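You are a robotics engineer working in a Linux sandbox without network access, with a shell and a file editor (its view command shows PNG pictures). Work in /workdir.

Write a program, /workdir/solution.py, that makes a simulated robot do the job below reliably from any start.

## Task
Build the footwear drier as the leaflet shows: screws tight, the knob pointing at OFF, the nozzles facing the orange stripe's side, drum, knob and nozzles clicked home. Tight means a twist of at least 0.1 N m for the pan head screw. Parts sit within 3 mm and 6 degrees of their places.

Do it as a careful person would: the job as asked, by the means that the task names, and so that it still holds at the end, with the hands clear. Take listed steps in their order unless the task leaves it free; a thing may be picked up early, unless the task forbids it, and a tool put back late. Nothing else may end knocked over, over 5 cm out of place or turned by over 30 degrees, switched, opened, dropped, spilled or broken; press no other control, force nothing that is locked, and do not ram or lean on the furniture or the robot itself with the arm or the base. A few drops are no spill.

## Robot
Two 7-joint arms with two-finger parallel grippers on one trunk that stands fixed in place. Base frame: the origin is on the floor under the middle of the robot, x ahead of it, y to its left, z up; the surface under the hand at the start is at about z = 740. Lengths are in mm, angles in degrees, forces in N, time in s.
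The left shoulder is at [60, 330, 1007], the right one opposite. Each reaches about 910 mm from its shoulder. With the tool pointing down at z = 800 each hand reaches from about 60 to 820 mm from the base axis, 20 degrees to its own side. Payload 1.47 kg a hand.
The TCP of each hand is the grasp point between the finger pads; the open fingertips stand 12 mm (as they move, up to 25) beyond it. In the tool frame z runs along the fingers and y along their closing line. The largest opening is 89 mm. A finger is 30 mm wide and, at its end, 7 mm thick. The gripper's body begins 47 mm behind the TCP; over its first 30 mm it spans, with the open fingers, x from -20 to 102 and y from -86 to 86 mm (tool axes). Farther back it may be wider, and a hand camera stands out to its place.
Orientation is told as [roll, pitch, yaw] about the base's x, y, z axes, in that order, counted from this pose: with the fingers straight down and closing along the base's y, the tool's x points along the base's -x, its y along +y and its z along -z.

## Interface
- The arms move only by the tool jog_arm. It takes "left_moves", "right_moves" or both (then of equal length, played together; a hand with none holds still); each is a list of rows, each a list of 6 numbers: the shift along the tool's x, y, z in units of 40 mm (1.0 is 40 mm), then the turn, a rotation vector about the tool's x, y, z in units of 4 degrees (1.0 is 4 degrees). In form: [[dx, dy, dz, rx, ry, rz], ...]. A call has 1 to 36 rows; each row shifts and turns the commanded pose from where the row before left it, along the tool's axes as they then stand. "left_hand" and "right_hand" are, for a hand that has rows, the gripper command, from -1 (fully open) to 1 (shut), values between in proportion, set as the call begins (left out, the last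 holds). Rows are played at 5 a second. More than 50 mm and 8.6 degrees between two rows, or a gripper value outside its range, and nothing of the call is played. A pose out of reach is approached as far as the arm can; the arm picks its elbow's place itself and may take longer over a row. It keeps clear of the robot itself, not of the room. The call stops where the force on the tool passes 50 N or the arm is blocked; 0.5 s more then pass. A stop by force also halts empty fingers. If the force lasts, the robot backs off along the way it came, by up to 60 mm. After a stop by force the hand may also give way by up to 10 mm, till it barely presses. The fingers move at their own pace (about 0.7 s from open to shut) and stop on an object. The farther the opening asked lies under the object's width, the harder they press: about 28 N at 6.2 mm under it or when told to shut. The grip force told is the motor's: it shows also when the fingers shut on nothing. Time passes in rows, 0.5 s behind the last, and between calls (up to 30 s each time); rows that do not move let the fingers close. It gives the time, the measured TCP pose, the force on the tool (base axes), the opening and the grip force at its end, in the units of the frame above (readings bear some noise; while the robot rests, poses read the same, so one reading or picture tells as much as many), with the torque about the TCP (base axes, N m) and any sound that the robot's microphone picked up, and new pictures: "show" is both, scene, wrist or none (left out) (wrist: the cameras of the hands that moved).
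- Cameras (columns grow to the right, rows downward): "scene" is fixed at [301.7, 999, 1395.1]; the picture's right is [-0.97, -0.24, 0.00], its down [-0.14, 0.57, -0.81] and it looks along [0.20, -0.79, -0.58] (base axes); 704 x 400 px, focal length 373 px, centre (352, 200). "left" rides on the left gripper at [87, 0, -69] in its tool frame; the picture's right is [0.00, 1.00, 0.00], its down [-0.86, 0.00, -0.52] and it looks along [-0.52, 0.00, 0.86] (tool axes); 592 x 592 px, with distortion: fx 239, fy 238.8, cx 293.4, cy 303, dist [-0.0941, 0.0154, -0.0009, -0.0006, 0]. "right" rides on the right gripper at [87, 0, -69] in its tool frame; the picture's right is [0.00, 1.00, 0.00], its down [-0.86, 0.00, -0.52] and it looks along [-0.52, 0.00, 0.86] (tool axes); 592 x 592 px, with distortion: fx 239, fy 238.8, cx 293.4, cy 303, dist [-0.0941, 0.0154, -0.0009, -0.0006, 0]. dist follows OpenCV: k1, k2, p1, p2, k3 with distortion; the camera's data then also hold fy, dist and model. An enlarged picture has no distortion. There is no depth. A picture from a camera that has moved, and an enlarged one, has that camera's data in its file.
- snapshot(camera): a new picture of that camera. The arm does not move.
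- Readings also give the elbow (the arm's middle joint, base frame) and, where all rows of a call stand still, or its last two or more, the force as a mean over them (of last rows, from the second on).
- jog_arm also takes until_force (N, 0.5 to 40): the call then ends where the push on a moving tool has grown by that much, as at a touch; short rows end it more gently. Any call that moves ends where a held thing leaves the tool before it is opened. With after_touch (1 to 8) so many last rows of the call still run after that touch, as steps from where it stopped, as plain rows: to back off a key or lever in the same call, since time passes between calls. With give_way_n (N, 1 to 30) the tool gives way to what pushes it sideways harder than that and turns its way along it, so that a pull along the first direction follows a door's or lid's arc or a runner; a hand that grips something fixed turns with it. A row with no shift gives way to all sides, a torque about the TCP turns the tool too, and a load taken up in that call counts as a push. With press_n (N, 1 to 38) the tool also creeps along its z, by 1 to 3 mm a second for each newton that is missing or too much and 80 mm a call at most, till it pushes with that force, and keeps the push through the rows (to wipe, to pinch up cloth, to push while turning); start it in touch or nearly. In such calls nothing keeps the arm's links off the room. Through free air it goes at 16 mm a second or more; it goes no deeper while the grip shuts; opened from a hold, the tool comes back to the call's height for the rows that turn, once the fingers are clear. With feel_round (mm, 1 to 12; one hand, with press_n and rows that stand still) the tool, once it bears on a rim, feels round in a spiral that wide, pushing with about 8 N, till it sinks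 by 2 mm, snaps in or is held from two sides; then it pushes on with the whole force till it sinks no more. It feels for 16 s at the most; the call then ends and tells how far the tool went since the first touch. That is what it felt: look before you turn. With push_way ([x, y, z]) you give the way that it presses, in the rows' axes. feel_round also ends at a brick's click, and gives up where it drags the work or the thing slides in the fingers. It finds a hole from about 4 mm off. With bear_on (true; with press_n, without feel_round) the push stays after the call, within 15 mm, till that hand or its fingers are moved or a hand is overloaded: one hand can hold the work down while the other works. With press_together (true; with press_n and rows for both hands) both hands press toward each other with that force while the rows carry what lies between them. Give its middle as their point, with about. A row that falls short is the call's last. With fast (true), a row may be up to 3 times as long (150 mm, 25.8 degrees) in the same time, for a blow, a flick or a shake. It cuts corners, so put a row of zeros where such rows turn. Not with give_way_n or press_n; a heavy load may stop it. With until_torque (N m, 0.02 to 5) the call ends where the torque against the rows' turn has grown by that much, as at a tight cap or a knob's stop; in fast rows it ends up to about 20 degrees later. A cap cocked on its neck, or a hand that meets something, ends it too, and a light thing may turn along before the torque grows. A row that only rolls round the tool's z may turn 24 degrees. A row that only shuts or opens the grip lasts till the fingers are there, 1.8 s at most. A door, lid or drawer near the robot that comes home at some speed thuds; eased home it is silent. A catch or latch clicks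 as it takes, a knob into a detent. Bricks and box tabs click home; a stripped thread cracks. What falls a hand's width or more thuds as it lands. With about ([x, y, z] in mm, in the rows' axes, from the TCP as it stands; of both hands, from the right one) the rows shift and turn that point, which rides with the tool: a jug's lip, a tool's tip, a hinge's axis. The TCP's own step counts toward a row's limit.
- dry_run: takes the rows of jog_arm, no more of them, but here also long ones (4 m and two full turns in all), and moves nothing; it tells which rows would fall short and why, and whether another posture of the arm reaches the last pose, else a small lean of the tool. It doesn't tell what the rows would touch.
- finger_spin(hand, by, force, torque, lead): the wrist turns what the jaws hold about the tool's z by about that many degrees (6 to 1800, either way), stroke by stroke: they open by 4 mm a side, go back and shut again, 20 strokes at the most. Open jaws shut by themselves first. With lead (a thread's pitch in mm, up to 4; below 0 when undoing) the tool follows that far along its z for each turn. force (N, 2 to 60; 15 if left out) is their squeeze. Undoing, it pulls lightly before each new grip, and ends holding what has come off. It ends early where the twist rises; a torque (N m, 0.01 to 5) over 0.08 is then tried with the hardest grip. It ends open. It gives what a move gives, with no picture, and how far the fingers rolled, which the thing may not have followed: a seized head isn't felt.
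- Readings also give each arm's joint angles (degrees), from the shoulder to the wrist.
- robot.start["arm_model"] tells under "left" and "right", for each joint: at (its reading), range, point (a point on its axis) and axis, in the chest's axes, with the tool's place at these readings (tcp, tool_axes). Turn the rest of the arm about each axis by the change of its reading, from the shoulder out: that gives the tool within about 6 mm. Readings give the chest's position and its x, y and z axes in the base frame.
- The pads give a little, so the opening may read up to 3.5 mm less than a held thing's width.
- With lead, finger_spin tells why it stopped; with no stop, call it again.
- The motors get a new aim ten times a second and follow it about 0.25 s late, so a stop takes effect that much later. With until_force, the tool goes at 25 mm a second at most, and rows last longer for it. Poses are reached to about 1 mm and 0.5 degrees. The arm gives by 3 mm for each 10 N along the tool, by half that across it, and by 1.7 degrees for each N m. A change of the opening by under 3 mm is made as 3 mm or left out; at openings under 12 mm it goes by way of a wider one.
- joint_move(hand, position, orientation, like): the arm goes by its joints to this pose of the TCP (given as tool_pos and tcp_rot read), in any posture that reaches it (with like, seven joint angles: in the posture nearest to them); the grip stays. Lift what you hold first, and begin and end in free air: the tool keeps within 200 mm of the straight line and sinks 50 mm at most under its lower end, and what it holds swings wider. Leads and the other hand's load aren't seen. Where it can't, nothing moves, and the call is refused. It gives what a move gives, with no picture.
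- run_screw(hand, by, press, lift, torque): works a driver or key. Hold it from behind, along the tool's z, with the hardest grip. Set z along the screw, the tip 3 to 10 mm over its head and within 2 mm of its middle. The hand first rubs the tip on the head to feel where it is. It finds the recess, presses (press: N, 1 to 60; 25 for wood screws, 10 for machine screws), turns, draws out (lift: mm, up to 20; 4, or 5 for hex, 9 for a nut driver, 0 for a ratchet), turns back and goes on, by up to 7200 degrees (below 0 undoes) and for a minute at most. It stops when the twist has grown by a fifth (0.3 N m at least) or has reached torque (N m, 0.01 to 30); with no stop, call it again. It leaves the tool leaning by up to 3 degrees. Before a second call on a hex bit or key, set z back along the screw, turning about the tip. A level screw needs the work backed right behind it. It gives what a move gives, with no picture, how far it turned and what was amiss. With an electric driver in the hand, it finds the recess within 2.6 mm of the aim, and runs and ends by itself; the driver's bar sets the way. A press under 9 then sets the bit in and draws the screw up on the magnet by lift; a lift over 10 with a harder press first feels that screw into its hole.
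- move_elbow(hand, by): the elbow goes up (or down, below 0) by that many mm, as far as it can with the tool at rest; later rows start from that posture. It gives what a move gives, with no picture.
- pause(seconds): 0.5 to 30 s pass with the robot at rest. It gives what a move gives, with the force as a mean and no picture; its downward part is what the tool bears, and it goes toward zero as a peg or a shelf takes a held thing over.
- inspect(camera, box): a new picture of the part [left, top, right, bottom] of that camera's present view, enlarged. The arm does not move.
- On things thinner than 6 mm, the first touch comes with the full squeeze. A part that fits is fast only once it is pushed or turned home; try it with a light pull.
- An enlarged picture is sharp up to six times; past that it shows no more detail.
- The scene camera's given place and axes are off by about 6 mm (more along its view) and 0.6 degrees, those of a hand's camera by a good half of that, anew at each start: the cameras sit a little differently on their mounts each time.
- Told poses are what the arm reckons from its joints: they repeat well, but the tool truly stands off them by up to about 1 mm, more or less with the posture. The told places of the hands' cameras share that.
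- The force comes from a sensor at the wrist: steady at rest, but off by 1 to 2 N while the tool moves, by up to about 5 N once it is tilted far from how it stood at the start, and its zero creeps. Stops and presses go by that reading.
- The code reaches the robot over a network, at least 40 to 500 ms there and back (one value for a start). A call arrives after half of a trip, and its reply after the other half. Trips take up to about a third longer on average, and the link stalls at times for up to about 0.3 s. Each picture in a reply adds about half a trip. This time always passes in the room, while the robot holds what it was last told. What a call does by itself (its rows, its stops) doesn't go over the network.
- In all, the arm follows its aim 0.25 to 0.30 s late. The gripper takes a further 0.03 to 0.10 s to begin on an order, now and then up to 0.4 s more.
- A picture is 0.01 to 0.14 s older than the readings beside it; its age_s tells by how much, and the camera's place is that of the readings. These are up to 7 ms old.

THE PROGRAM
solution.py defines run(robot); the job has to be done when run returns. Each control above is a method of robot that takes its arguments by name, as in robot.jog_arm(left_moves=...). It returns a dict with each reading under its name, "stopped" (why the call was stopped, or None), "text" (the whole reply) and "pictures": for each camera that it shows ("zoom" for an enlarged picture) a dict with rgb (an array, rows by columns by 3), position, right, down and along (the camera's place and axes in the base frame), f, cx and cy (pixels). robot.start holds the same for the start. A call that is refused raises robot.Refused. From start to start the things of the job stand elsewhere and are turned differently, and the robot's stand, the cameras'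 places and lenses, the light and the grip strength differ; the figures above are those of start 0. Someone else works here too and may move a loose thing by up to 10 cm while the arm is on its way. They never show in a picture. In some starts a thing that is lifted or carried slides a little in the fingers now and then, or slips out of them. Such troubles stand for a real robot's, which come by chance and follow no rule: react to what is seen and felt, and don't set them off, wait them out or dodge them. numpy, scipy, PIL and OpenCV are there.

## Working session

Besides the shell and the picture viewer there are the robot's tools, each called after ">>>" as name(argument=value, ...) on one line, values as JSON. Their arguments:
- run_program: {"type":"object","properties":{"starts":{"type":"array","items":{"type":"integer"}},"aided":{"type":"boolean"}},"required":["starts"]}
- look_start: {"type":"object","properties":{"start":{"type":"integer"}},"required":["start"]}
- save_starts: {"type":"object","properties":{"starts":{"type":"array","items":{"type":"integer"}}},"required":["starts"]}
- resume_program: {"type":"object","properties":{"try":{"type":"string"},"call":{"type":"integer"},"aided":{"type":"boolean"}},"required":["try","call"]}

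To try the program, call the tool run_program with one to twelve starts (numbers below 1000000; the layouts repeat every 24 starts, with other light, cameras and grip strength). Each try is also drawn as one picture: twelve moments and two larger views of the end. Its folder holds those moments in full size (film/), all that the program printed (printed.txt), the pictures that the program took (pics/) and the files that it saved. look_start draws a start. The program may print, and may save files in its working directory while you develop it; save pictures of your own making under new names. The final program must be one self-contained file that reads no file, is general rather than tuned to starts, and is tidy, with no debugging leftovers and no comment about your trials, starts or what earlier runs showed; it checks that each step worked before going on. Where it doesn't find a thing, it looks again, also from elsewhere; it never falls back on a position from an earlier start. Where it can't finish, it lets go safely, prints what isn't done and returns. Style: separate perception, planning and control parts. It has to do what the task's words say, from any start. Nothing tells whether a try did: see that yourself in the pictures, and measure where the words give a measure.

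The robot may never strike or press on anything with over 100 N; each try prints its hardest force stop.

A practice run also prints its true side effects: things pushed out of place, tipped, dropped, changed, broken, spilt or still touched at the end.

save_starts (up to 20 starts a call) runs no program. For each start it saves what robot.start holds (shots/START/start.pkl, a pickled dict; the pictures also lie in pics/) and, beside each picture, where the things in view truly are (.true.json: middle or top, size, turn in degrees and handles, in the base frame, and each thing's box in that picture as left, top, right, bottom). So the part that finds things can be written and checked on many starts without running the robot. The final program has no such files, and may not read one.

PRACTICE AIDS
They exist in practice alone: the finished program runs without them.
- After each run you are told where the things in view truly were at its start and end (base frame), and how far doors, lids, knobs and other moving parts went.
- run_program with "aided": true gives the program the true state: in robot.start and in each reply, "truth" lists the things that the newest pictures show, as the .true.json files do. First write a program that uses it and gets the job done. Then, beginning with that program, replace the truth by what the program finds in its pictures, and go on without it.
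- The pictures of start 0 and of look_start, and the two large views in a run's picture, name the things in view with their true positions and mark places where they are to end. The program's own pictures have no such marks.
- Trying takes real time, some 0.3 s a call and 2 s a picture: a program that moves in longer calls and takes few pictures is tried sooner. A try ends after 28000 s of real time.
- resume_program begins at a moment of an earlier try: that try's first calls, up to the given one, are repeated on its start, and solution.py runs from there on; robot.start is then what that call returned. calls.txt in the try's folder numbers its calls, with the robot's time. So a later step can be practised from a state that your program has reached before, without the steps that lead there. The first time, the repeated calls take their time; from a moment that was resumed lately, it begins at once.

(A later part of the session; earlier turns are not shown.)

```bash
cd /workdir && ls && wc -l dev/src/*.py dev/hook.py && cat dev/src/60_control.py
```

```text
__pycache__
data
dev
pics
runs
shots
solution.py
start0
   285 dev/src/10_geometry.py
   135 dev/src/20_models.py
   120 dev/src/25_kinds.py
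   205 dev/src/30_fit.py
   213 dev/src/35_search.py
   137 dev/src/40_world.py
   439 dev/src/50_planning.py
   150 dev/src/60_control.py
   419 dev/src/65_skills.py
   153 dev/src/70_job.py
    99 dev/hook.py
  2355 total


# ======================================================================================================
# CONTROL
# ======================================================================================================

class Trouble(Exception):
    """Something has not gone as planned, and may be tried again."""


class Hopeless(Exception):
    """The job cannot be finished."""


class Arm:
    """One arm with its gripper and its camera."""

    ROW_UNITS, MOST_ROWS, WIDEST = np.array([40, 40, 40, 4, 4, 4]), 36, 88.8

    def __init__(self, robot, side):
        self.robot, self.side = robot, side
        self.shoulder = np.add(robot.start["chest position"], robot.start["arm_model"][side]["point"][0])
        self.load, self.parked, self.snapped = None, False, False
        self.table_hue, self.idle_force = None, 0.0     # how its camera shows the table; what its wrist reads in free air
        self.parking = pointing_down((*self.shoulder[:2] + (260, 130 * np.sign(self.shoulder[1])), TABLE + 360))
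        self._read(robot.start)
        self.aim, self.readings = self.pose, 1          # the commanded pose, as judged from so many readings
        picture = robot.start["pictures"][side]
        left, _, right = np.linalg.svd(np.c_[picture["right"], picture["down"], picture["along"]])
        self.mount = inv(self.pose) @ frame(left @ right, picture["position"])

    def _read(self, reply):
        place, angles, self.opening, self.elbow, joints = (
            reply[f"{self.side}_{name}"] for name in ("tool_pos", "tcp_rot", "opening", "elbow", "joint angles"))
        self.pose = frame(Rotation.from_euler("xyz", angles, degrees=True).as_matrix() @ HAND_DOWN, place)
        self.twist = joints[6] * np.sign(self.shoulder[1])
        self.snapped |= "snap" in str(reply.get("heard"))
        return reply

    def _call(self, name, **arguments):
        try:
            return getattr(self.robot, name)(**arguments)
        except self.robot.Refused as refusal:
            raise Trouble(f"{name} was refused: {refusal}") from None

    def _rows(self, poses, stride):
        rows, at = [], self.aim
        for pose in poses:
            distance, angle = gap(at, pose)
            count = max(1, int(np.ceil(max(distance / stride, angle / min(stride, 6)))))
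            stops = [between(at, pose, step / count) for step in range(count + 1)]
            rows += [twist_of(inv(a) @ b) / self.ROW_UNITS for a, b in zip(stops, stops[1:])]
            at = pose
        return rows

    def _jog(self, poses=(), stride=30, still=0, opening=None, **options):
        """Plays rows through the poses and then some that stand still. Returns why it was stopped, if it was."""
        rows = np.round(self._rows(poses, stride) + [np.zeros(6)] * still, 5)
        if opening is not None:
            options[f"{self.side}_hand"] = float(np.clip(1 - 2 * opening / self.WIDEST, -1, 1))
        for part in np.array_split(rows, np.ceil(len(rows) / self.MOST_ROWS)):
            stopped = self._read(self._call("jog_arm", **{f"{self.side}_moves": part.tolist()}, **options))["stopped"]
            if stopped:
                break
        aim = poses[-1] if len(poses) else self.aim
        distance, angle = gap(aim, self.pose)
        if stopped or "press_n" in options or distance > 2 or angle > 1:
            self.aim, self.readings = self.pose, 1
        elif len(poses):
            self.readings = min(self.readings + 1, 5)
            self.aim = between(aim, self.pose, 1 / self.readings)
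        if self.load is not None and self.is_empty() and opening is None:
            raise Trouble(f"the {self.load.kind.name} slipped out of the fingers")
        return stopped

    def is_empty(self):
        return self.opening < 1.5 and self.load.kind is not CASE

    def move(self, *poses, stride=30, opening=None):
        """Goes through the poses in free air, and makes sure of the last."""
        for path in (poses, poses[-1:], poses[-1:]):
            stopped = self._jog(path, stride, opening=opening)
            distance, angle = gap(self.pose, poses[-1])
            if stopped or distance > 25:
                break
            if distance < 1.5 and angle < 1:
                return
        raise Trouble(f"the {self.side} arm fell {distance:.0f} mm short: {stopped or 'out of reach'}")

    def rise(self, height, stride=30):
        self.move(shift(z=height) @ self.aim, stride=stride)

    def touch(self, pose, force, stride):
        """Goes toward the pose until it meets with a force. Returns whether it did."""
        return bool(self._jog([pose], stride, until_force=force))

    def press(self, force, seconds):
        """Bears straight down, giving way to the sides."""
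        self._jog(still=round(5 * seconds), press_n=min(force + max(self.idle_force, 0), 38),
                  push_way=np.round(-self.pose[2, :3], 4).tolist(), give_way_n=1 if force < 8 else 2)

    def ease(self):
        """Takes the force off after pressing."""
        self.press(1.5, 2)

    def set_opening(self, opening):
        self._jog(still=1 if opening == 0 else 3, opening=opening)

    def pause(self):
        return self._read(self._call("pause", seconds=0.5))

    def raise_elbow(self):
        """Brings the elbow back up, where it has sunk. Returns whether the arm then stands as planned."""
        planned = Posture(self.shoulder, self.pose[None]).elbow[0]
        if planned[2] - self.elbow[2] > 15:
            self._read(self._call("move_elbow", hand=self.side, by=float(planned[2] - self.elbow[2])))
        return norm(planned - self.elbow) < 150

    def unwind(self, pose):
        """Goes up, and then by the joints to an upright pose, with the elbow up and the wrist untwisted."""
        hanging = 0 if self.load is None else self.pose[2, 3] - self.load.corners()[:, 2].min()
        self._jog([shift(z=max(0, pose[2, 3] + hanging - self.pose[2, 3])) @ self.pose])
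        like = [-np.sign(self.shoulder[1]) * heading(pose[:3, 3] - self.shoulder), -25, 0, 120, 0, 80, 0]
        angles = Rotation.from_matrix(pose[:3, :3] @ HAND_DOWN).as_euler("xyz", degrees=True)
        self._read(self._call("joint_move", hand=self.side, position=(pose[:3, 3] + hanging * Z).tolist(),
                              orientation=angles.tolist(), like=like))
        self.aim, self.readings = self.pose, 1

    def run_screw(self, torque):
        """Turns the screw under the held screwdriver. Returns why it stopped, if it did."""
        reply = self._read(self._call("run_screw", hand=self.side, by=3600, press=10, lift=4, torque=torque))
        self.aim, self.readings = self.pose, 1
        return reply["stopped"]

    def look(self):
        """The whole picture of the hand's camera, once the arm is at rest."""
        self.idle_force = self.pause()[f"{self.side}_mean force"][2]
        picture = self._call("snapshot", camera=self.side)["pictures"][self.side]
        return View(picture, self.pose @ self.mount, [Body(hand_shape(round(self.opening)), self.pose)])

    def enlarge(self, view, points):
        """The part of the present view that shows the points, enlarged; none if that is most of the view."""
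        pixels = view.project(points)
        low, high = pixels.min(0) - 12, pixels.max(0) + 12
        half = max((high - low).max() / 2, view.size[0] / 12 + 1)
        if half > view.size[0] / 3:
            return []
        middle = np.clip((low + high) / 2, half, np.array(view.size) - 1 - half)
        picture = self._call("inspect", camera=self.side, box=np.r_[middle - half, middle + half].astype(int).tolist())
        return [View(picture["pictures"]["zoom"], view.pose, view.screens)]
```

```bash
cd /workdir && cat dev/src/65_skills.py
```

```text
class Seat:
    """The place of a part on a base (a thing, or the part in another seat). Heights count from that place.

    entry   the height at which the part meets the seat's rim
    loose   the height at which it comes to rest, before it is clicked or screwed home
    let_go  the height at which the fingers leave it to drop in, if they cannot follow it down
    """

    def __init__(self, kind, base, place, entry, loose=0.0, let_go=None):
        self.kind, self._base, self.place = kind, base, place
        self.entry, self.loose, self.let_go = entry, loose, let_go
        self.thing, self.clicked = None, False

    @property
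    def base(self):
        return self._base.thing if isinstance(self._base, Seat) else self._base

    @property
    def home(self):
        return self.base.pose @ self.place

    @property
    def lowest(self):
        return self.loose if self.let_go is None else self.let_go

    @property
    def target(self):
        """The pose to which the hand brings the part."""
        return self.home @ shift(z=self.lowest)

    @property
    def rise(self):
        """How far above the target the hand takes its last look."""
        return self.entry - self.lowest + 22

    def holds(self, pose, height):
        """Whether a part at this pose sits in the seat, at this height."""
        error = twist_of(inv(self.home) @ self.kind.turned_like(pose, self.home))
        return norm(error[:2]) < 2 and abs(error[2] - height) < 2.5 and norm(error[3:5]) < (12 if self.let_go else 4)

    def take(self, thing, height):
        self.thing, thing.base, thing.local = thing, self.base, self.place @ shift(z=height)


class Hands:
    """The skills of the two arms: looking for things, taking them, and putting them in place."""

    SURVEY = {"left": ((380, 700), (620, 580), (400, 420), (660, 300), (400, 130), (620, 60)),
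              "right": ((400, -60), (640, -130), (640, -350), (400, -330))}
    PECKS = [(0, 0), (1, 0), (-1, 0), (0, 1), (0, -1), (2, 0), (-2, 0), (1, 1), (-1, -1), (1, -1), (-1, 1), (3, 0), (-3, 0)]
    TORQUE = 0.25                               # N m, to which the screws are tightened

    def __init__(self, robot, world):
        self.world, self.arms = world, [Arm(robot, "left"), Arm(robot, "right")]
        self.shunned = []                               # tool poses at which something has gone wrong
        self.holster = Seat(DRIVER, world.one(JIG), shift(*HOLSTER, 11.5), entry=73)

    def planner(self, thing, **options):
        return Planner(self.world, thing, self.arms, self.shunned, **options)

    # ---- Travelling ----

    def _route(self, arm, goal, opening):
        points = [hand_cloud(round(width))[0][::3] for width in (arm.opening, opening) if width is not None]
        if arm.load is not None:
            points.append(load_points(arm.load.kind, inv(arm.load.local)))
        unseen = max((thing.kind.height for thing in self.world.missing()), default=0)
        relief = Relief(self.world.besides(arm.load), TABLE + unseen)
        return route(arm.shoulder, relief, arm.aim, goal, np.vstack(points), arm.twist)

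    def _follow(self, arm, poses, goal, opening):
        if opening is not None and abs(opening - arm.opening) > 2:
            arm.move(poses[0])
        arm.move(*poses, opening=opening)
        arm.raise_elbow()
        arm.move(goal)

    def park(self, arm):
        if not arm.parked:
            poses = self._route(arm, arm.parking, None)
            if poses is not None:
                self._follow(arm, poses, arm.parking, None)
            if poses is None or not arm.raise_elbow():
                arm.unwind(arm.parking)
            arm.parked = True

    def travel(self, arm, goal, opening=None):
        """Takes the hand over all things to the goal. The other arm makes room first."""
        for other in self.arms:
            if other is not arm:
                self.park(other)
        poses = self._route(arm, goal, opening)
        if poses is None:
            self.park(arm)
            poses = self._route(arm, goal, opening)
        if poses is None:
            raise Trouble(f"the {arm.side} hand has no way to its goal")
        arm.parked = False
        self._follow(arm, poses, goal, opening)

    # ---- Looking ----

    def look(self, arm, *clouds):
        """The hand's view, and enlarged views of the clouds of points."""
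        view = arm.look()
        label_colours(view, arm.table_hue)
        self.world.blank_room(view)
        self.world.notice_gone(view)
        return [view] + [enlarged for points in clouds for enlarged in arm.enlarge(view, points)]

    def survey(self, offset=(0, 0), yaw=180):
        """Views of the whole table, for each arm."""
        views = {arm: [] for arm in self.arms}
        for arm in self.arms:
            for place in self.SURVEY[arm.side]:
                pose = pointing_down((*np.add(place, offset), TABLE + 320), yaw, 28)
                if np.isfinite(Posture(arm.shoulder, pose[None]).strain(lenient=1)[0]):
                    self.travel(arm, pose, Arm.WIDEST)
                    views[arm].append(arm.look())
        return views

    def first_survey(self):
        """Surveys the table, and learns from it how each camera sits and what colour it gives the table."""
        world, by_arm = self.world, self.survey()
        for arm, views in by_arm.items():
            arm.mount = fit_mount(views, arm.mount, arm.opening)
            arm.table_hue = table_hue(views)
            for view in views:
                label_colours(view, arm.table_hue)
        everything = sum(by_arm.values(), [])
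        world.outline_table(everything)
        world.discover(everything, (EASEL, CASE, PLATE, RACK))
        for (arm, views), kinds in zip(by_arm.items(), ((CASE, PLATE), (CASE, RACK))):
            bodies = [thing for thing in world.besides() if thing.kind in kinds]
            if bodies:
                arm.mount = arm.mount @ fit_tilt(bodies, views, inv(arm.mount)[:3, 3])
        for view in everything:
            world.blank_room(view)
        for thing in world.besides():
            thing.pose = Search(thing.kind, everything, world.besides(thing)).refine(thing.pose, 2.0, False)[0]
        return everything

    def later_survey(self, offset, yaw):
        by_arm = self.survey(offset, yaw)
        for arm, views in by_arm.items():
            for view in views:
                label_colours(view, arm.table_hue)
                self.world.blank_room(view)
                self.world.notice_gone(view)
        return sum(by_arm.values(), [])

    def examine(self, thing):
        """Looks closely at where a thing is thought to be, from two sides if need be."""
        views = []
        for _ in range(2):
            arm, tool = plan_view(self.arms, self.world, thing, [view.eye for view in views])
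            if arm is None:
                break
            self.travel(arm, tool, Arm.WIDEST)
            views += self.look(arm, thing.corners())
            if self.world.locate(thing, views) > World.SURE:
                break

    def track_down(self, views):
        """Takes in what the views show of the missing things, and examines the likely places of the rest."""
        self.world.discover(views, INVENTORY)
        refuted = collections.defaultdict(list)
        for thing in self.world.missing():
            for tumbled in (False, False, True) + (False,) * 3 * (thing.kind is SCREW):
                pose, merit = self.world.search(thing, views, away_from(refuted[thing.kind]), tumbled)
                if merit > 0:
                    thing.pose = pose
                    self.examine(thing)
                    if thing.found:
                        break
                    refuted[thing.kind].append(carry(pose, thing.kind.heart))

    def find_missing(self):
        """Looks for each missing thing where it was last, and then all over the table from new sides."""
        for thing in self.world.missing():
            if thing.local is not None:
                self.examine(thing)
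        for offset, yaw in (((0, 0), 180), ((-30, 90), 150), ((20, -90), 210)):
            if self.world.missing():
                self.track_down(self.later_survey(offset, yaw))
        if self.world.missing():
            raise Hopeless(f"the {self.world.missing()[0].kind.name} cannot be found")

    # ---- Taking and putting ----

    def grasp(self, move):
        """Takes hold of a thing. Returns False, without doing so, if it is not where the move expects it."""
        arm, thing = move.arm, move.thing
        with self.shunning(move.start @ move.grip):
            self.travel(arm, shift(z=HOVER) @ move.start @ move.grip, pick_opening(move.width))
            (self.world.locate if thing.base is None else self.world.refit)(thing, self.look(arm, thing.corners()))
            start = thing.kind.turned_like(thing.pose, move.start)
            distance, angle = gap(start @ shift(*thing.kind.heart), move.start @ shift(*thing.kind.heart))
            if not thing.found or distance > 4 or angle > 5:
                return False
            self._descend(arm, thing, start @ move.grip)
            arm.set_opening(0)
            if not -4.5 - 3 * (thing.kind is SCREW) < arm.opening - move.width < 3:
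                width = arm.opening
                arm.set_opening(pick_opening(move.width))
                raise Trouble(f"the fingers shut to {width:.0f} mm on the {thing.kind.name}")
        error = twist_of(inv(start @ move.grip) @ arm.pose) * (1, 0, 1, 0, 1, 0)        # the pads settle the rest
        thing.base, thing.local, arm.load = arm, inv(move.grip @ pose_of(error)), thing
        return True

    @contextlib.contextmanager
    def shunning(self, tool):
        """Keeps later plans away from this pose of the tool, if trouble arises."""
        try:
            yield
        except Trouble:
            self.shunned.append(tool)
            raise

    def _descend(self, arm, thing, tool):
        """Lowers the open hand round a thing. Where the fingertips must all but touch the ground, it feels for it."""
        clearance = carry(tool, hand_cloud(round(arm.opening))[0])[:, 2].min() - thing.corners()[:, 2].min()
        arm.move(shift(z=HOVER - 10) @ tool)
        if clearance < 2 and thing.base is None and not arm.touch(shift(z=2) @ tool, 8, 5):
            if arm.touch(shift(z=-clearance - 2.5) @ tool, 3, 0.5) and arm.pose[2, 3] < tool[2, 3] + 2:
                tool = shift(z=arm.pose[2, 3] + max(clearance, 0.8) - tool[2, 3]) @ tool
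        arm.touch(tool, 8, 5)
        if gap(arm.pose, tool)[0] > 3:
            raise Trouble(f"the hand met something on its way down to the {thing.kind.name}")

    def release(self, arm, base=None):
        """Opens the fingers a little and lifts them clear."""
        arm.load.ride_on(base)
        arm.load = None
        arm.set_opening(release_opening(arm.opening + 1))
        arm.rise(10, stride=5)
        arm.rise(HOVER - 10)

    def deliver(self, move, seat=None):
        """Carries the held thing to the move's goal; if it has slid too far for that, it is set down elsewhere."""
        arm, thing = move.arm, move.thing
        for _ in range(4):
            rise = seat.rise if move.final else HOVER
            self.travel(arm, shift(z=rise) @ move.goal @ move.grip)
            foot = thing.corners()[thing.corners()[:, 2] < thing.corners()[:, 2].min() + 50]
            views = self.look(arm, np.vstack([foot, foot - move.final * rise * Z]))
            self.world.refit_held(thing, views)
            if move.final and not self.world.refit(seat.base, views):
                raise Trouble(f"the {seat.base.kind.name} is not where it was")
            goal = thing.kind.turned_like(seat.target, move.goal) if move.final else move.goal
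            distance, angle = gap(goal @ inv(thing.local), move.goal @ move.grip)
            if distance < 6 and angle < 4:
                return self.insert(arm, seat, goal) if move.final else self.set_down(arm, goal)
            planner = self.planner(thing)
            move = move.final and planner.direct(seat.target, seat.rise) or planner.aside()
            if move is None:
                break
        raise Trouble(f"the {thing.kind.name} sits badly in the fingers")

    def set_down(self, arm, goal):
        tool = goal @ inv(arm.load.local)
        arm.move(shift(z=25) @ tool)
        if not arm.touch(shift(z=4) @ tool, 6, 3):
            arm.touch(shift(z=-4) @ tool, 3, 0.7)
        thing = arm.load
        self.release(arm)
        thing.pose = goal

    def insert(self, arm, seat, goal):
        """Lowers the held part into its seat, trying round about if it lands on the rim, and checks that it is in."""
        thing, delicate = arm.load, seat.let_go is not None
        tool, spacing = shift(z=-seat.lowest) @ goal @ inv(thing.local), 1.0 if delicate else 1.8
        sight = unit((thing.heart - carry(arm.pose, arm.mount[:3, 3])) * (1, 1, 0))
        arm.snapped, height = False, seat.entry + 11
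        with self.shunning(tool):
            for along, aside in self.PECKS:
                aim = moved(tool, spacing * (along * sight + aside * np.cross(Z, sight)))
                arm.move(shift(z=height + 4) @ aim, stride=10)
                if delicate:
                    arm.touch(shift(z=seat.entry + 3) @ aim, 3, 2)
                    arm.touch(shift(z=seat.lowest) @ aim, 2, 0.5)
                else:
                    arm.touch(shift(z=seat.lowest - 1) @ aim, 4, 1.5)
                    arm.press(6, 2.5)
                height = arm.pose[2, 3] - tool[2, 3]
                if height < seat.entry - 2.3:
                    break
                arm.rise(4 if delicate else 6, stride=3)
            else:
                raise Trouble(f"the {thing.kind.name} does not go into its seat")
            if not delicate:
                if height > seat.loose + 1:
                    arm.press(14, 3)
                arm.ease()
                if arm.pose[2, 3] - tool[2, 3] > seat.loose + 4:
                    raise Trouble(f"the {thing.kind.name} sticks above its seat")
            seat.clicked = arm.snapped
            self.release(arm)
            seat.take(thing, 0 if seat.clicked else seat.loose)
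            self.confirm(arm, seat, 0 if seat.clicked else seat.loose)

    def is_seated(self, arm, seat, height):
        """Looks whether the part stands in its seat at this height, from elsewhere too if it does not seem to."""
        thing, views, expected = seat.thing, [], seat.thing.local
        for attempt in range(3):
            if attempt:
                thing.local = expected
                arm, tool = plan_view(self.arms, self.world, thing, [view.eye for view in views])
                if arm is None:
                    break
                self.travel(arm, tool)
            views += self.look(arm, thing.corners())
            if self.world.measure(thing, views) and seat.holds(thing.pose, height):
                if not seat.loose:
                    thing.local = seat.place
                return True
        return False

    def confirm(self, arm, seat, height):
        """Makes sure that the part is in its seat; if it is not, it counts as missing again."""
        if not self.is_seated(arm, seat, height):
            thing, seat.thing, seat.clicked = seat.thing, None, False
            thing.ride_on(None)
            thing.found = False
            raise Trouble(f"the {thing.kind.name} is not in its seat")

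    def click(self, seat):
        """Presses a part home with the shut fingertips, ever harder till it clicks."""
        thing = seat.thing
        arm, tool = plan_press(self.arms, Relief(self.world.besides()), carry(thing.pose, thing.kind.height * Z))
        if arm is None:
            raise Trouble(f"no hand can press on the {thing.kind.name}")
        self.travel(arm, shift(z=25) @ tool, 0)
        arm.snapped, arm.idle_force = False, 0.0
        arm.move(shift(z=8) @ tool)
        arm.touch(shift(z=-8) @ tool, 3, 1.5)
        for force in (12, 22, 31, 38, 38):
            if not arm.snapped:
                arm.press(force, 2.5)
        arm.ease()
        arm.rise(10, stride=5)
        arm.rise(HOVER - 20)
        seat.clicked = arm.snapped
        if not seat.clicked:
            raise Trouble(f"the {thing.kind.name} has not clicked")
        thing.local = moved(thing.local, (seat.place - thing.local)[2, 3] * Z)
        self.confirm(arm, seat, 0)

    def straighten(self, seat):
        """Turns a seated part till it points the right way."""
        thing = seat.thing
        for _ in range(4):
            error = twist_of(inv(thing.pose) @ seat.home)[5]
            if abs(error) < 2.5:
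                return
            move = self.planner(thing).direct(thing.pose @ turn(Z, error), 0)
            if move is None:
                break
            if self.grasp(move):
                try:
                    move.arm.move(thing.pose @ turn(Z, twist_of(inv(thing.pose) @ seat.home)[5]) @ inv(thing.local), stride=2)
                finally:
                    self.release(move.arm, seat.base)
                self.confirm(move.arm, seat, 0)
        raise Trouble(f"the {thing.kind.name} does not point the right way")

    def drag(self, arm, path):
        """Draws the held case along the path, with the gripped wall a little off the table."""
        case, grip = arm.load, inv(arm.load.local)
        try:
            for pose in path:
                if arm.touch(shift(z=3) @ pose @ grip, 25, 5):
                    break
            arm.touch(shift(z=-3) @ arm.aim, 10, 1)
        finally:
            self.release(arm)
            case.pose = shift(*case.pose[:2, 3], TABLE) @ turn(Z, heading(case.pose[:3, 0]))
        self.examine(case)

    def drive(self, move, seat):
        """Sets the held screwdriver on a screw and turns it. Returns whether the screw is then tight and down."""
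        arm, driver, screw = move.arm, move.thing, seat.thing
        self.travel(arm, shift(z=20) @ move.goal @ move.grip)
        views = self.look(arm, np.vstack([screw.corners(), driver.pose[:3, 3] + 30 * Z]))
        if not self.world.refit_held(driver, views) or not self.world.measure(screw, views):
            raise Trouble("the screw and the screwdriver's tip are not both seen")
        upright = pointing_down((0, 0, 0), heading(-arm.aim[:3, 0]))
        on_head = moved(upright, carry(screw.pose, SCREW.height * Z) - carry(upright, driver.local[:3, 3]))
        arm.move(shift(z=15) @ on_head)
        arm.move(shift(z=6) @ on_head, stride=5)
        stopped = next(filter(None, (arm.run_screw(self.TORQUE) for _ in range(8))), "")
        sunk = on_head[2, 3] - arm.pose[2, 3]
        screw.local = seat.place @ shift(z=np.clip((screw.local - seat.place)[2, 3] - sunk, 0, seat.loose))
        arm.rise(8, stride=4)
        arm.rise(22)
        views = self.look(arm, np.vstack([screw.corners(), driver.pose[:3, 3] + 30 * Z]))
        self.world.refit_held(driver, views)
        return self.world.measure(screw, views) and "grown" in stopped and (screw.local - seat.place)[2, 3] < 1.5

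    def free(self, arm):
        """Leaves the hand empty: the screwdriver goes back to its holster, a part onto the table."""
        thing = arm.load
        if thing is None:
            return
        arm.pause()
        if arm.is_empty():
            arm.load = None
            return self.world.lose(thing)
        planner = self.planner(thing)
        move = thing.kind is DRIVER and planner.direct(self.holster.target, self.holster.rise)
        if move:
            return self.deliver(move, self.holster)
        move = planner.aside() or planner.anyhow()
        if move is None:
            raise Trouble(f"there is no room to set the {thing.kind.name} down")
        self.travel(arm, shift(z=HOVER) @ move.goal @ move.grip)
        self.set_down(arm, move.goal)
```

```bash
cd /workdir && cat dev/src/70_job.py dev/hook.py
```

```text
# ======================================================================================================
# JOB
# ======================================================================================================

class Job:
    """The leaflet's steps. Each can be taken up again from wherever it was left."""

    TRIES = 8

    def __init__(self, robot):
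        self.world = World()
        self.hands = Hands(robot, self.world)
        case = self.world.one(CASE)
        motor = Seat(MOTOR, case, shift(0, 12, FLOOR), entry=7.5)
        drum = Seat(DRUM, motor, shift(z=23), entry=9, loose=1)
        heaters = [Seat(HEATER, case, shift(x, 0, FLOOR), entry=14) for x in (-58, 58)]
        air_filter = Seat(FILTER, case, shift(0, 60, FLOOR), entry=14.5)
        timer = Seat(TIMER, case, shift(0, -48, FLOOR), entry=9)
        self.plate = plate = Seat(PLATE, case, shift(z=LEDGE), entry=7)
        screws = [Seat(SCREW, plate, shift(*at, -10), entry=16, loose=6, let_go=12) for at in SCREW_HOLES]
        pod = Seat(POD, plate, shift(0, 45, 6), entry=9)
        knob = Seat(KNOB, timer, shift(z=LEDGE + 7.7 - FLOOR), entry=13, loose=0.9)
        pipes = [Seat(LONG_PIPE if at[1] > 0 else SHORT_PIPE, plate, shift(*at, 6), entry=24) for at in SOCKETS]
        nozzles = [Seat(NOZZLE, pipe, shift(z=pipe.kind.height - 14), entry=14, loose=4.8) for pipe in reversed(pipes)]
        self.steps = [
            ("find the parts", self.take_stock, [None]),
            ("set the case within reach", self.bring_case_near, [None]),
            ("put the motor in its ring", self.install, [motor]),
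            ("click the drum on the motor", self.snap_on, [drum]),
            ("put the heaters in", self.install, heaters),
            ("put the filter and the timer in", self.install, [air_filter, timer]),
            ("put the plate on", self.install, [plate]),
            ("put the screws in their holes", self.install, screws),
            ("tighten the screws", self.tighten, screws),
            ("put the screwdriver back", self.install, [self.hands.holster]),
            ("put the scent pod in", self.install, [pod]),
            ("click the knob on, pointing at OFF", self.snap_on, [knob]),
            ("put the pipes in", self.install, pipes),
            ("click the nozzles on, facing the stripe", self.snap_on, nozzles)]

    def run(self):
        done = 0
        try:
            for _, step, seats in self.steps:
                for seat in seats:
                    self.persist(step, seat)
                done += 1
            print("The footwear drier is built.")
        except Hopeless as reason:
            print(f"Stopped, as {reason}. Not done: {'; '.join(name for name, _, _ in self.steps[done:])}.")
        finally:
            self.stand_clear()

    def persist(self, step, seat):
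        """Carries out a step. After trouble it empties the hands, finds what is missing and tries again."""
        trouble = None
        for _ in range(self.TRIES):
            try:
                if trouble:
                    for arm in self.hands.arms:
                        self.hands.free(arm)
                return step() if seat is None else step(seat)
            except Trouble as new_trouble:
                trouble = new_trouble
        raise Hopeless(str(trouble))

    def stand_clear(self):
        for arm in self.hands.arms:
            for action in (self.hands.free, self.hands.free, self.hands.park):
                with contextlib.suppress(Trouble):
                    action(arm)

    def take_stock(self):
        if self.world.edges is None:
            self.hands.track_down(self.hands.first_survey())
        self.hands.find_missing()

    def carry_out(self, move, seat=None):
        if self.hands.grasp(move):
            self.hands.deliver(move, seat)

    def bring_case_near(self):
        """Draws the case to where the left hand can stand upright over all of it, after clearing the way."""
        hands, arm = self.hands, self.hands.arms[0]
        for _ in range(14):
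            hands.find_missing()
            path, blockers = case_place(self.world, arm.shoulder)
            if gap(path[0], path[-1])[0] < 1 and gap(path[0], path[-1])[1] < 1:
                return
            if blockers:
                keep_out = [Body(CASE.shape, pose) for pose in path]
                move = next(filter(None, (hands.planner(thing).aside(keep_out) for thing in blockers)), None)
            else:
                move = plan_drag(self.world, arm, path, hands.shunned)
            if move is None:
                return
            if blockers:
                self.carry_out(move)
            elif hands.grasp(move):
                hands.drag(arm, path)

    def install(self, seat):
        """Brings a part to its seat, by way of the table and after clearing the way where that is needed."""
        hands, last = self.hands, None
        for arm in hands.arms:
            hands.free(arm)
        for _ in range(12):
            if seat.thing is not None and seat.thing.base is seat.base:
                return
            hands.find_missing()
            parts = [thing for thing in self.world.all_of(seat.kind) if thing.base is None]
            parts.sort(key=lambda thing: (thing is not last, thing.pose[2, 2] < 0.9, norm(thing.heart - seat.home[:3, 3])))
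            for part in parts:
                if seat.holds(part.pose, seat.loose):
                    return seat.take(part, seat.loose)
            plans = itertools.chain(
                (hands.planner(part).toward(seat.target, seat.rise) for part in parts),
                (plan_clearing(self.world, part, hands.arms, hands.shunned, seat.target, seat.rise) for part in parts))
            move = next(filter(None, plans), None)
            if move is None:
                for part in parts:
                    hands.examine(part)
                raise Trouble(f"no way is found to bring the {seat.kind.name} to its seat")
            last = move.thing if move.thing in parts else last
            self.carry_out(move, seat)
        raise Trouble(f"the {seat.kind.name} has not come to its seat")

    def snap_on(self, seat):
        self.install(seat)
        if not seat.clicked:
            self.hands.click(seat)
        if len(seat.kind.spins) == 1:
            self.hands.straighten(seat)

    def tighten(self, seat):
        """Takes the screwdriver from behind, anew if it has swung in the fingers, and drives the screw home."""
        hands, driver = self.hands, self.world.one(DRIVER)
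        for _ in range(5):
            if driver.base not in hands.arms or angle_between(driver.local[:3, 2], -Z) > 1.5:
                self.install(hands.holster)
            over_head = seat.home @ shift(z=seat.loose + SCREW.height + 6)
            move = hands.planner(driver, grips=Grips([pointing_down((0, 0, 180))], [32], [0])).direct(over_head, 20)
            if move is None:
                raise Trouble("the screwdriver cannot be brought over the screw")
            if (driver.base is move.arm or hands.grasp(move)) and hands.drive(move, seat):
                return
        raise Trouble("the screw does not get tight")


def run(robot):
    Job(robot).run()


# ---------------- development hook: logging, records for replay, saved states ----------------
import os, pickle, time, resource, traceback
_LOG = open('log.txt', 'w', buffering=1); _S = dict(t=0, n=0, truth=[], job=None, views=[])
def r1(x, n=1): return np.round(np.asarray(x, float), n).tolist()
def log(*a): print('%6.1f #%d' % (_S['t'], _S['n']), *a, file=_LOG)
_NAMES = {'drier case': CASE, 'socket plate': PLATE, 'blower motor': MOTOR, 'blower drum': DRUM, 'heater block': HEATER, 'air filter': FILTER, 'clockwork timer': TIMER, 'scent pod': POD, 'timer knob': KNOB, 'long pipe': LONG_PIPE, 'short pipe': SHORT_PIPE, 'pan head screw': SCREW, 'air nozzle': NOZZLE}
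def err(thing):
    c = [t for t in _S['truth'] if _NAMES.get(t['name']) is thing.kind]
    if not c or thing.local is None: return ''
    t = min(c, key=lambda t: norm(t['centre'] - thing.centre))
    return 'ERR%s tilt %d/%s' % (r1(thing.centre - t['centre']), angle_between(thing.pose[:3, 2], Z), t.get('tilt', 0)) + (' yaw%+d' % wrap(heading(thing.pose[:3, 0]) - t['yaw']) if len(thing.kind.spins) == 1 else '')
_call0 = Arm._call
def _call(self, name, **k):
    try: r = _call0(self, name, **k)
    except Trouble as t: log('REFUSED', t); raise
    _S['n'] += 1; _S['t'] = r.get('time_s', _S['t'])
    if r.get('truth'): _S['truth'] = r['truth'] + (_S['truth'] if name == 'inspect' else [])
    o = {a: b for a, b in k.items() if a in ('until_force', 'press_n', 'by')}; s = self.side
    if 'pictures' in r and name in ('snapshot', 'inspect'): return r
    if o or r.get('stopped') or r.get('heard'):
        log('   .', s[0], name[:4], *('%s=%.3g' % (a[:5], b) for a, b in o.items()), r[s + '_tool_pos'], 'F', r[s + '_wrist_force'], 'o', r[s + '_opening'], (r.get('stopped') or '')[:150].replace('the push on the tool has grown', 'TOUCH'), r.get('heard') or '', r.get('turned') or '')
    return r
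Arm._call = _call
def _wrap(cls, name, before=None, after=None):
    f = getattr(cls, name)
    def g(*a, **k):
        t = time.process_time(); pre = before(*a, **k) if before else None
        r = f(*a, **k)
        if after: log(after(r, pre, *a, **k), '[%.0fs]' % (time.process_time() - t) if time.process_time() - t > 3 else '')
        return r
    setattr(cls, name, g)
def desc(m):
    if not m: return 'NONE'
    a, b = m.start @ m.grip, m.goal @ m.grip; P = Posture(m.arm.shoulder, np.array([a, b]))
    return '%s %s c%.1f w%d lean %d/%d tw %d/%d %s->%s %s' % (m.thing.kind.name, m.arm.side[0], m.cost, m.width, angle_between(a[:3, 2], -Z), angle_between(b[:3, 2], -Z), *P.twist, r1(a[:3, 3], 0), r1(b[:3, 3], 0), 'FINAL' if m.final else '')
_fit0 = fit; _FITS = []
def fit(*a, **k):
    r = _fit0(*a, **k); _FITS.append(round(r[1], 2)); return r
def dump(tag, world, thing, views):
    """everything needed to repeat a fit offline"""
    def v(x):
        x = copy.copy(x); d = dict(x.__dict__, rgb=cv2.imencode('.png', x.rgb)[1], screens=[(b.pose, next(o for o in range(100) if hand_shape(o) is b.shape)) for b in x.screens])
        if x.labels is not None: d['labels'] = cv2.imencode('.png', x.labels)[1]
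        return d
    os.makedirs('d', exist_ok=True)
    pickle.dump(dict(state=state(_S['job']), index=thing and world.things.index(thing), views=[v(x) for x in views], truth=_S['truth']), open('d/%04d_%s.pkl' % (_S['n'], tag), 'wb'))
def state(job):
    w, arms = job.world, job.hands.arms; ref = lambda b: None if b is None else ('a', arms.index(b)) if b in arms else ('t', w.things.index(b))
    seats = [s for _, _, ss in job.steps for s in ss if s]
    return dict(edges=w.edges, things=[(t.local, ref(t.base), t.found) for t in w.things], seats=[(ref(s.thing), s.clicked) for s in seats], shunned=job.hands.shunned,
                arms=[{k: ref(x) if k == 'load' else x for k, x in a.__dict__.items() if k != 'robot'} for a in arms], n=_S['n'], step=_S.get('step'))
def restore(job, st):
    w, arms = job.world, job.hands.arms; de = lambda r: None if r is None else (arms if r[0] == 'a' else w.things)[r[1]]
    w.edges = st['edges']; job.hands.shunned[:] = st['shunned']
    for t, (l, b, f) in zip(w.things, st['things']): t.local, t.base, t.found = l, de(b), f
    for s, (t, c) in zip([s for _, _, ss in job.steps for s in ss if s], st['seats']): s.thing, s.clicked = de(t), c
    for a, d in zip(arms, st['arms']): a.__dict__.update(d); a.load = de(d['load'])
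def _pre(tag):
    def pre(w, thing, views): dump(tag, w, thing, views); _FITS.clear(); return thing.pose.copy()
    return pre
def _delta(pre, t): return r1(np.r_[t.centre - carry(pre, t.shape.centre), twist_of(inv(pre) @ t.kind.turned_like(t.pose, pre))[3:]])
_wrap(World, 'locate', _pre('locate'), lambda r, pre, w, t, v: '  locate %s %.2f at %s d%s %s' % (t.kind.name, r, r1(t.heart, 0), _delta(pre, t), err(t)))
_wrap(World, 'refit_held', _pre('held'), lambda r, pre, w, t, v: '  held %s %s d%s %s' % (t.kind.name, _FITS, _delta(pre, t), err(t)))
_wrap(World, 'measure', _pre('measure'), lambda r, pre, w, t, v: '  measure %s %s d%s %s' % (t.kind.name, _FITS, _delta(pre, t), err(t)))
_wrap(World, 'refit', lambda w, t, v: t.pose.copy(), lambda r, pre, w, t, v: '    refit %s %s d%s %s' % (t.kind.name, _FITS[-1], _delta(pre, t), err(t)))
_wrap(World, 'discover', lambda w, v, k: len(k) > 4 and dump('survey', w, None, v), lambda r, pre, w, v, k: 'discover; missing %s' % [t.kind.name for t in w.missing()] if len(k) > 4 else '')
_wrap(Hands, 'grasp', lambda h, m: log('GRASP', desc(m)), lambda r, pre, h, m: '  grasped %s o %.1f' % (r, m.arm.opening))
_wrap(Hands, 'insert', lambda h, a, s, g: log(' insert: tool z at place %.1f entry %.1f loose %.1f idle %.1f' % ((g @ inv(a.load.local))[2, 3] - s.lowest, s.entry, s.loose, a.idle_force)))
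_wrap(Hands, 'click', lambda h, s: log(' click', s.kind.name))
_wrap(Hands, 'drag', lambda h, a, p: log(' drag', r1(p[0][:2, 3], 0), r1(p[-1][:2, 3], 0), round(gap(p[0], p[-1])[1])))
_wrap(Hands, 'examine', lambda h, t: log('EXAMINE', t.kind.name, r1(t.heart, 0)))
_wrap(Hands, 'survey', lambda h, *a: log('SURVEY', a))
_wrap(Arm, 'unwind', lambda h, *a: log('UNWIND'))
_wrap(Planner, 'toward', None, lambda r, pre, p, *a: ' plan ' + ('ok' if r else 'NONE ' + p.kind.name))
_t0 = Trouble.__init__
def _trouble(self, *a): Exception.__init__(self, *a); log('TROUBLE', *a); dump('trouble', _S['job'].world, None, [])
Trouble.__init__ = _trouble
_persist0 = Job.persist
def _persist(self, step, seat):
    _S['count'] = _S.get('count', -1) + 1; _S['step'] = _S['count']
    if _S['count'] < _S.get('skip', 0): return
    if _S['count'] > _S.get('stop', 99): raise Hopeless('asked to stop')
    log('STEP', _S['count'], step.__name__, seat.kind.name if seat else '', 'cpu %.0f rss %d' % (time.process_time(), resource.getrusage(0).ru_maxrss / 1000))
    dump('step%d' % _S['count'], self.world, None, [])
    return _persist0(self, step, seat)
Job.persist = _persist
def run(robot):
    resumed = 'arm_model' not in robot.start
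    if resumed:
        st = pickle.load(open(open('/workdir/dev/resume.txt').read().strip(), 'rb'))['state']
        s0 = pickle.load(open('/workdir/shots/0/start.pkl', 'rb')); robot.start = {**s0, **{k: v for k, v in robot.start.items() if k != 'pictures'}}
    job = _S['job'] = Job(robot)
    if os.path.exists('/workdir/dev/stop.txt'): _S['stop'] = int(open('/workdir/dev/stop.txt').read())
    if resumed: restore(job, st); _S['skip'], _S['n'] = st['step'], st['n']
    try: job.run()
    except Exception: log('CRASH', traceback.format_exc()); raise
    log('END cpu %.0f rss %d' % (time.process_time(), resource.getrusage(0).ru_maxrss / 1000))
```

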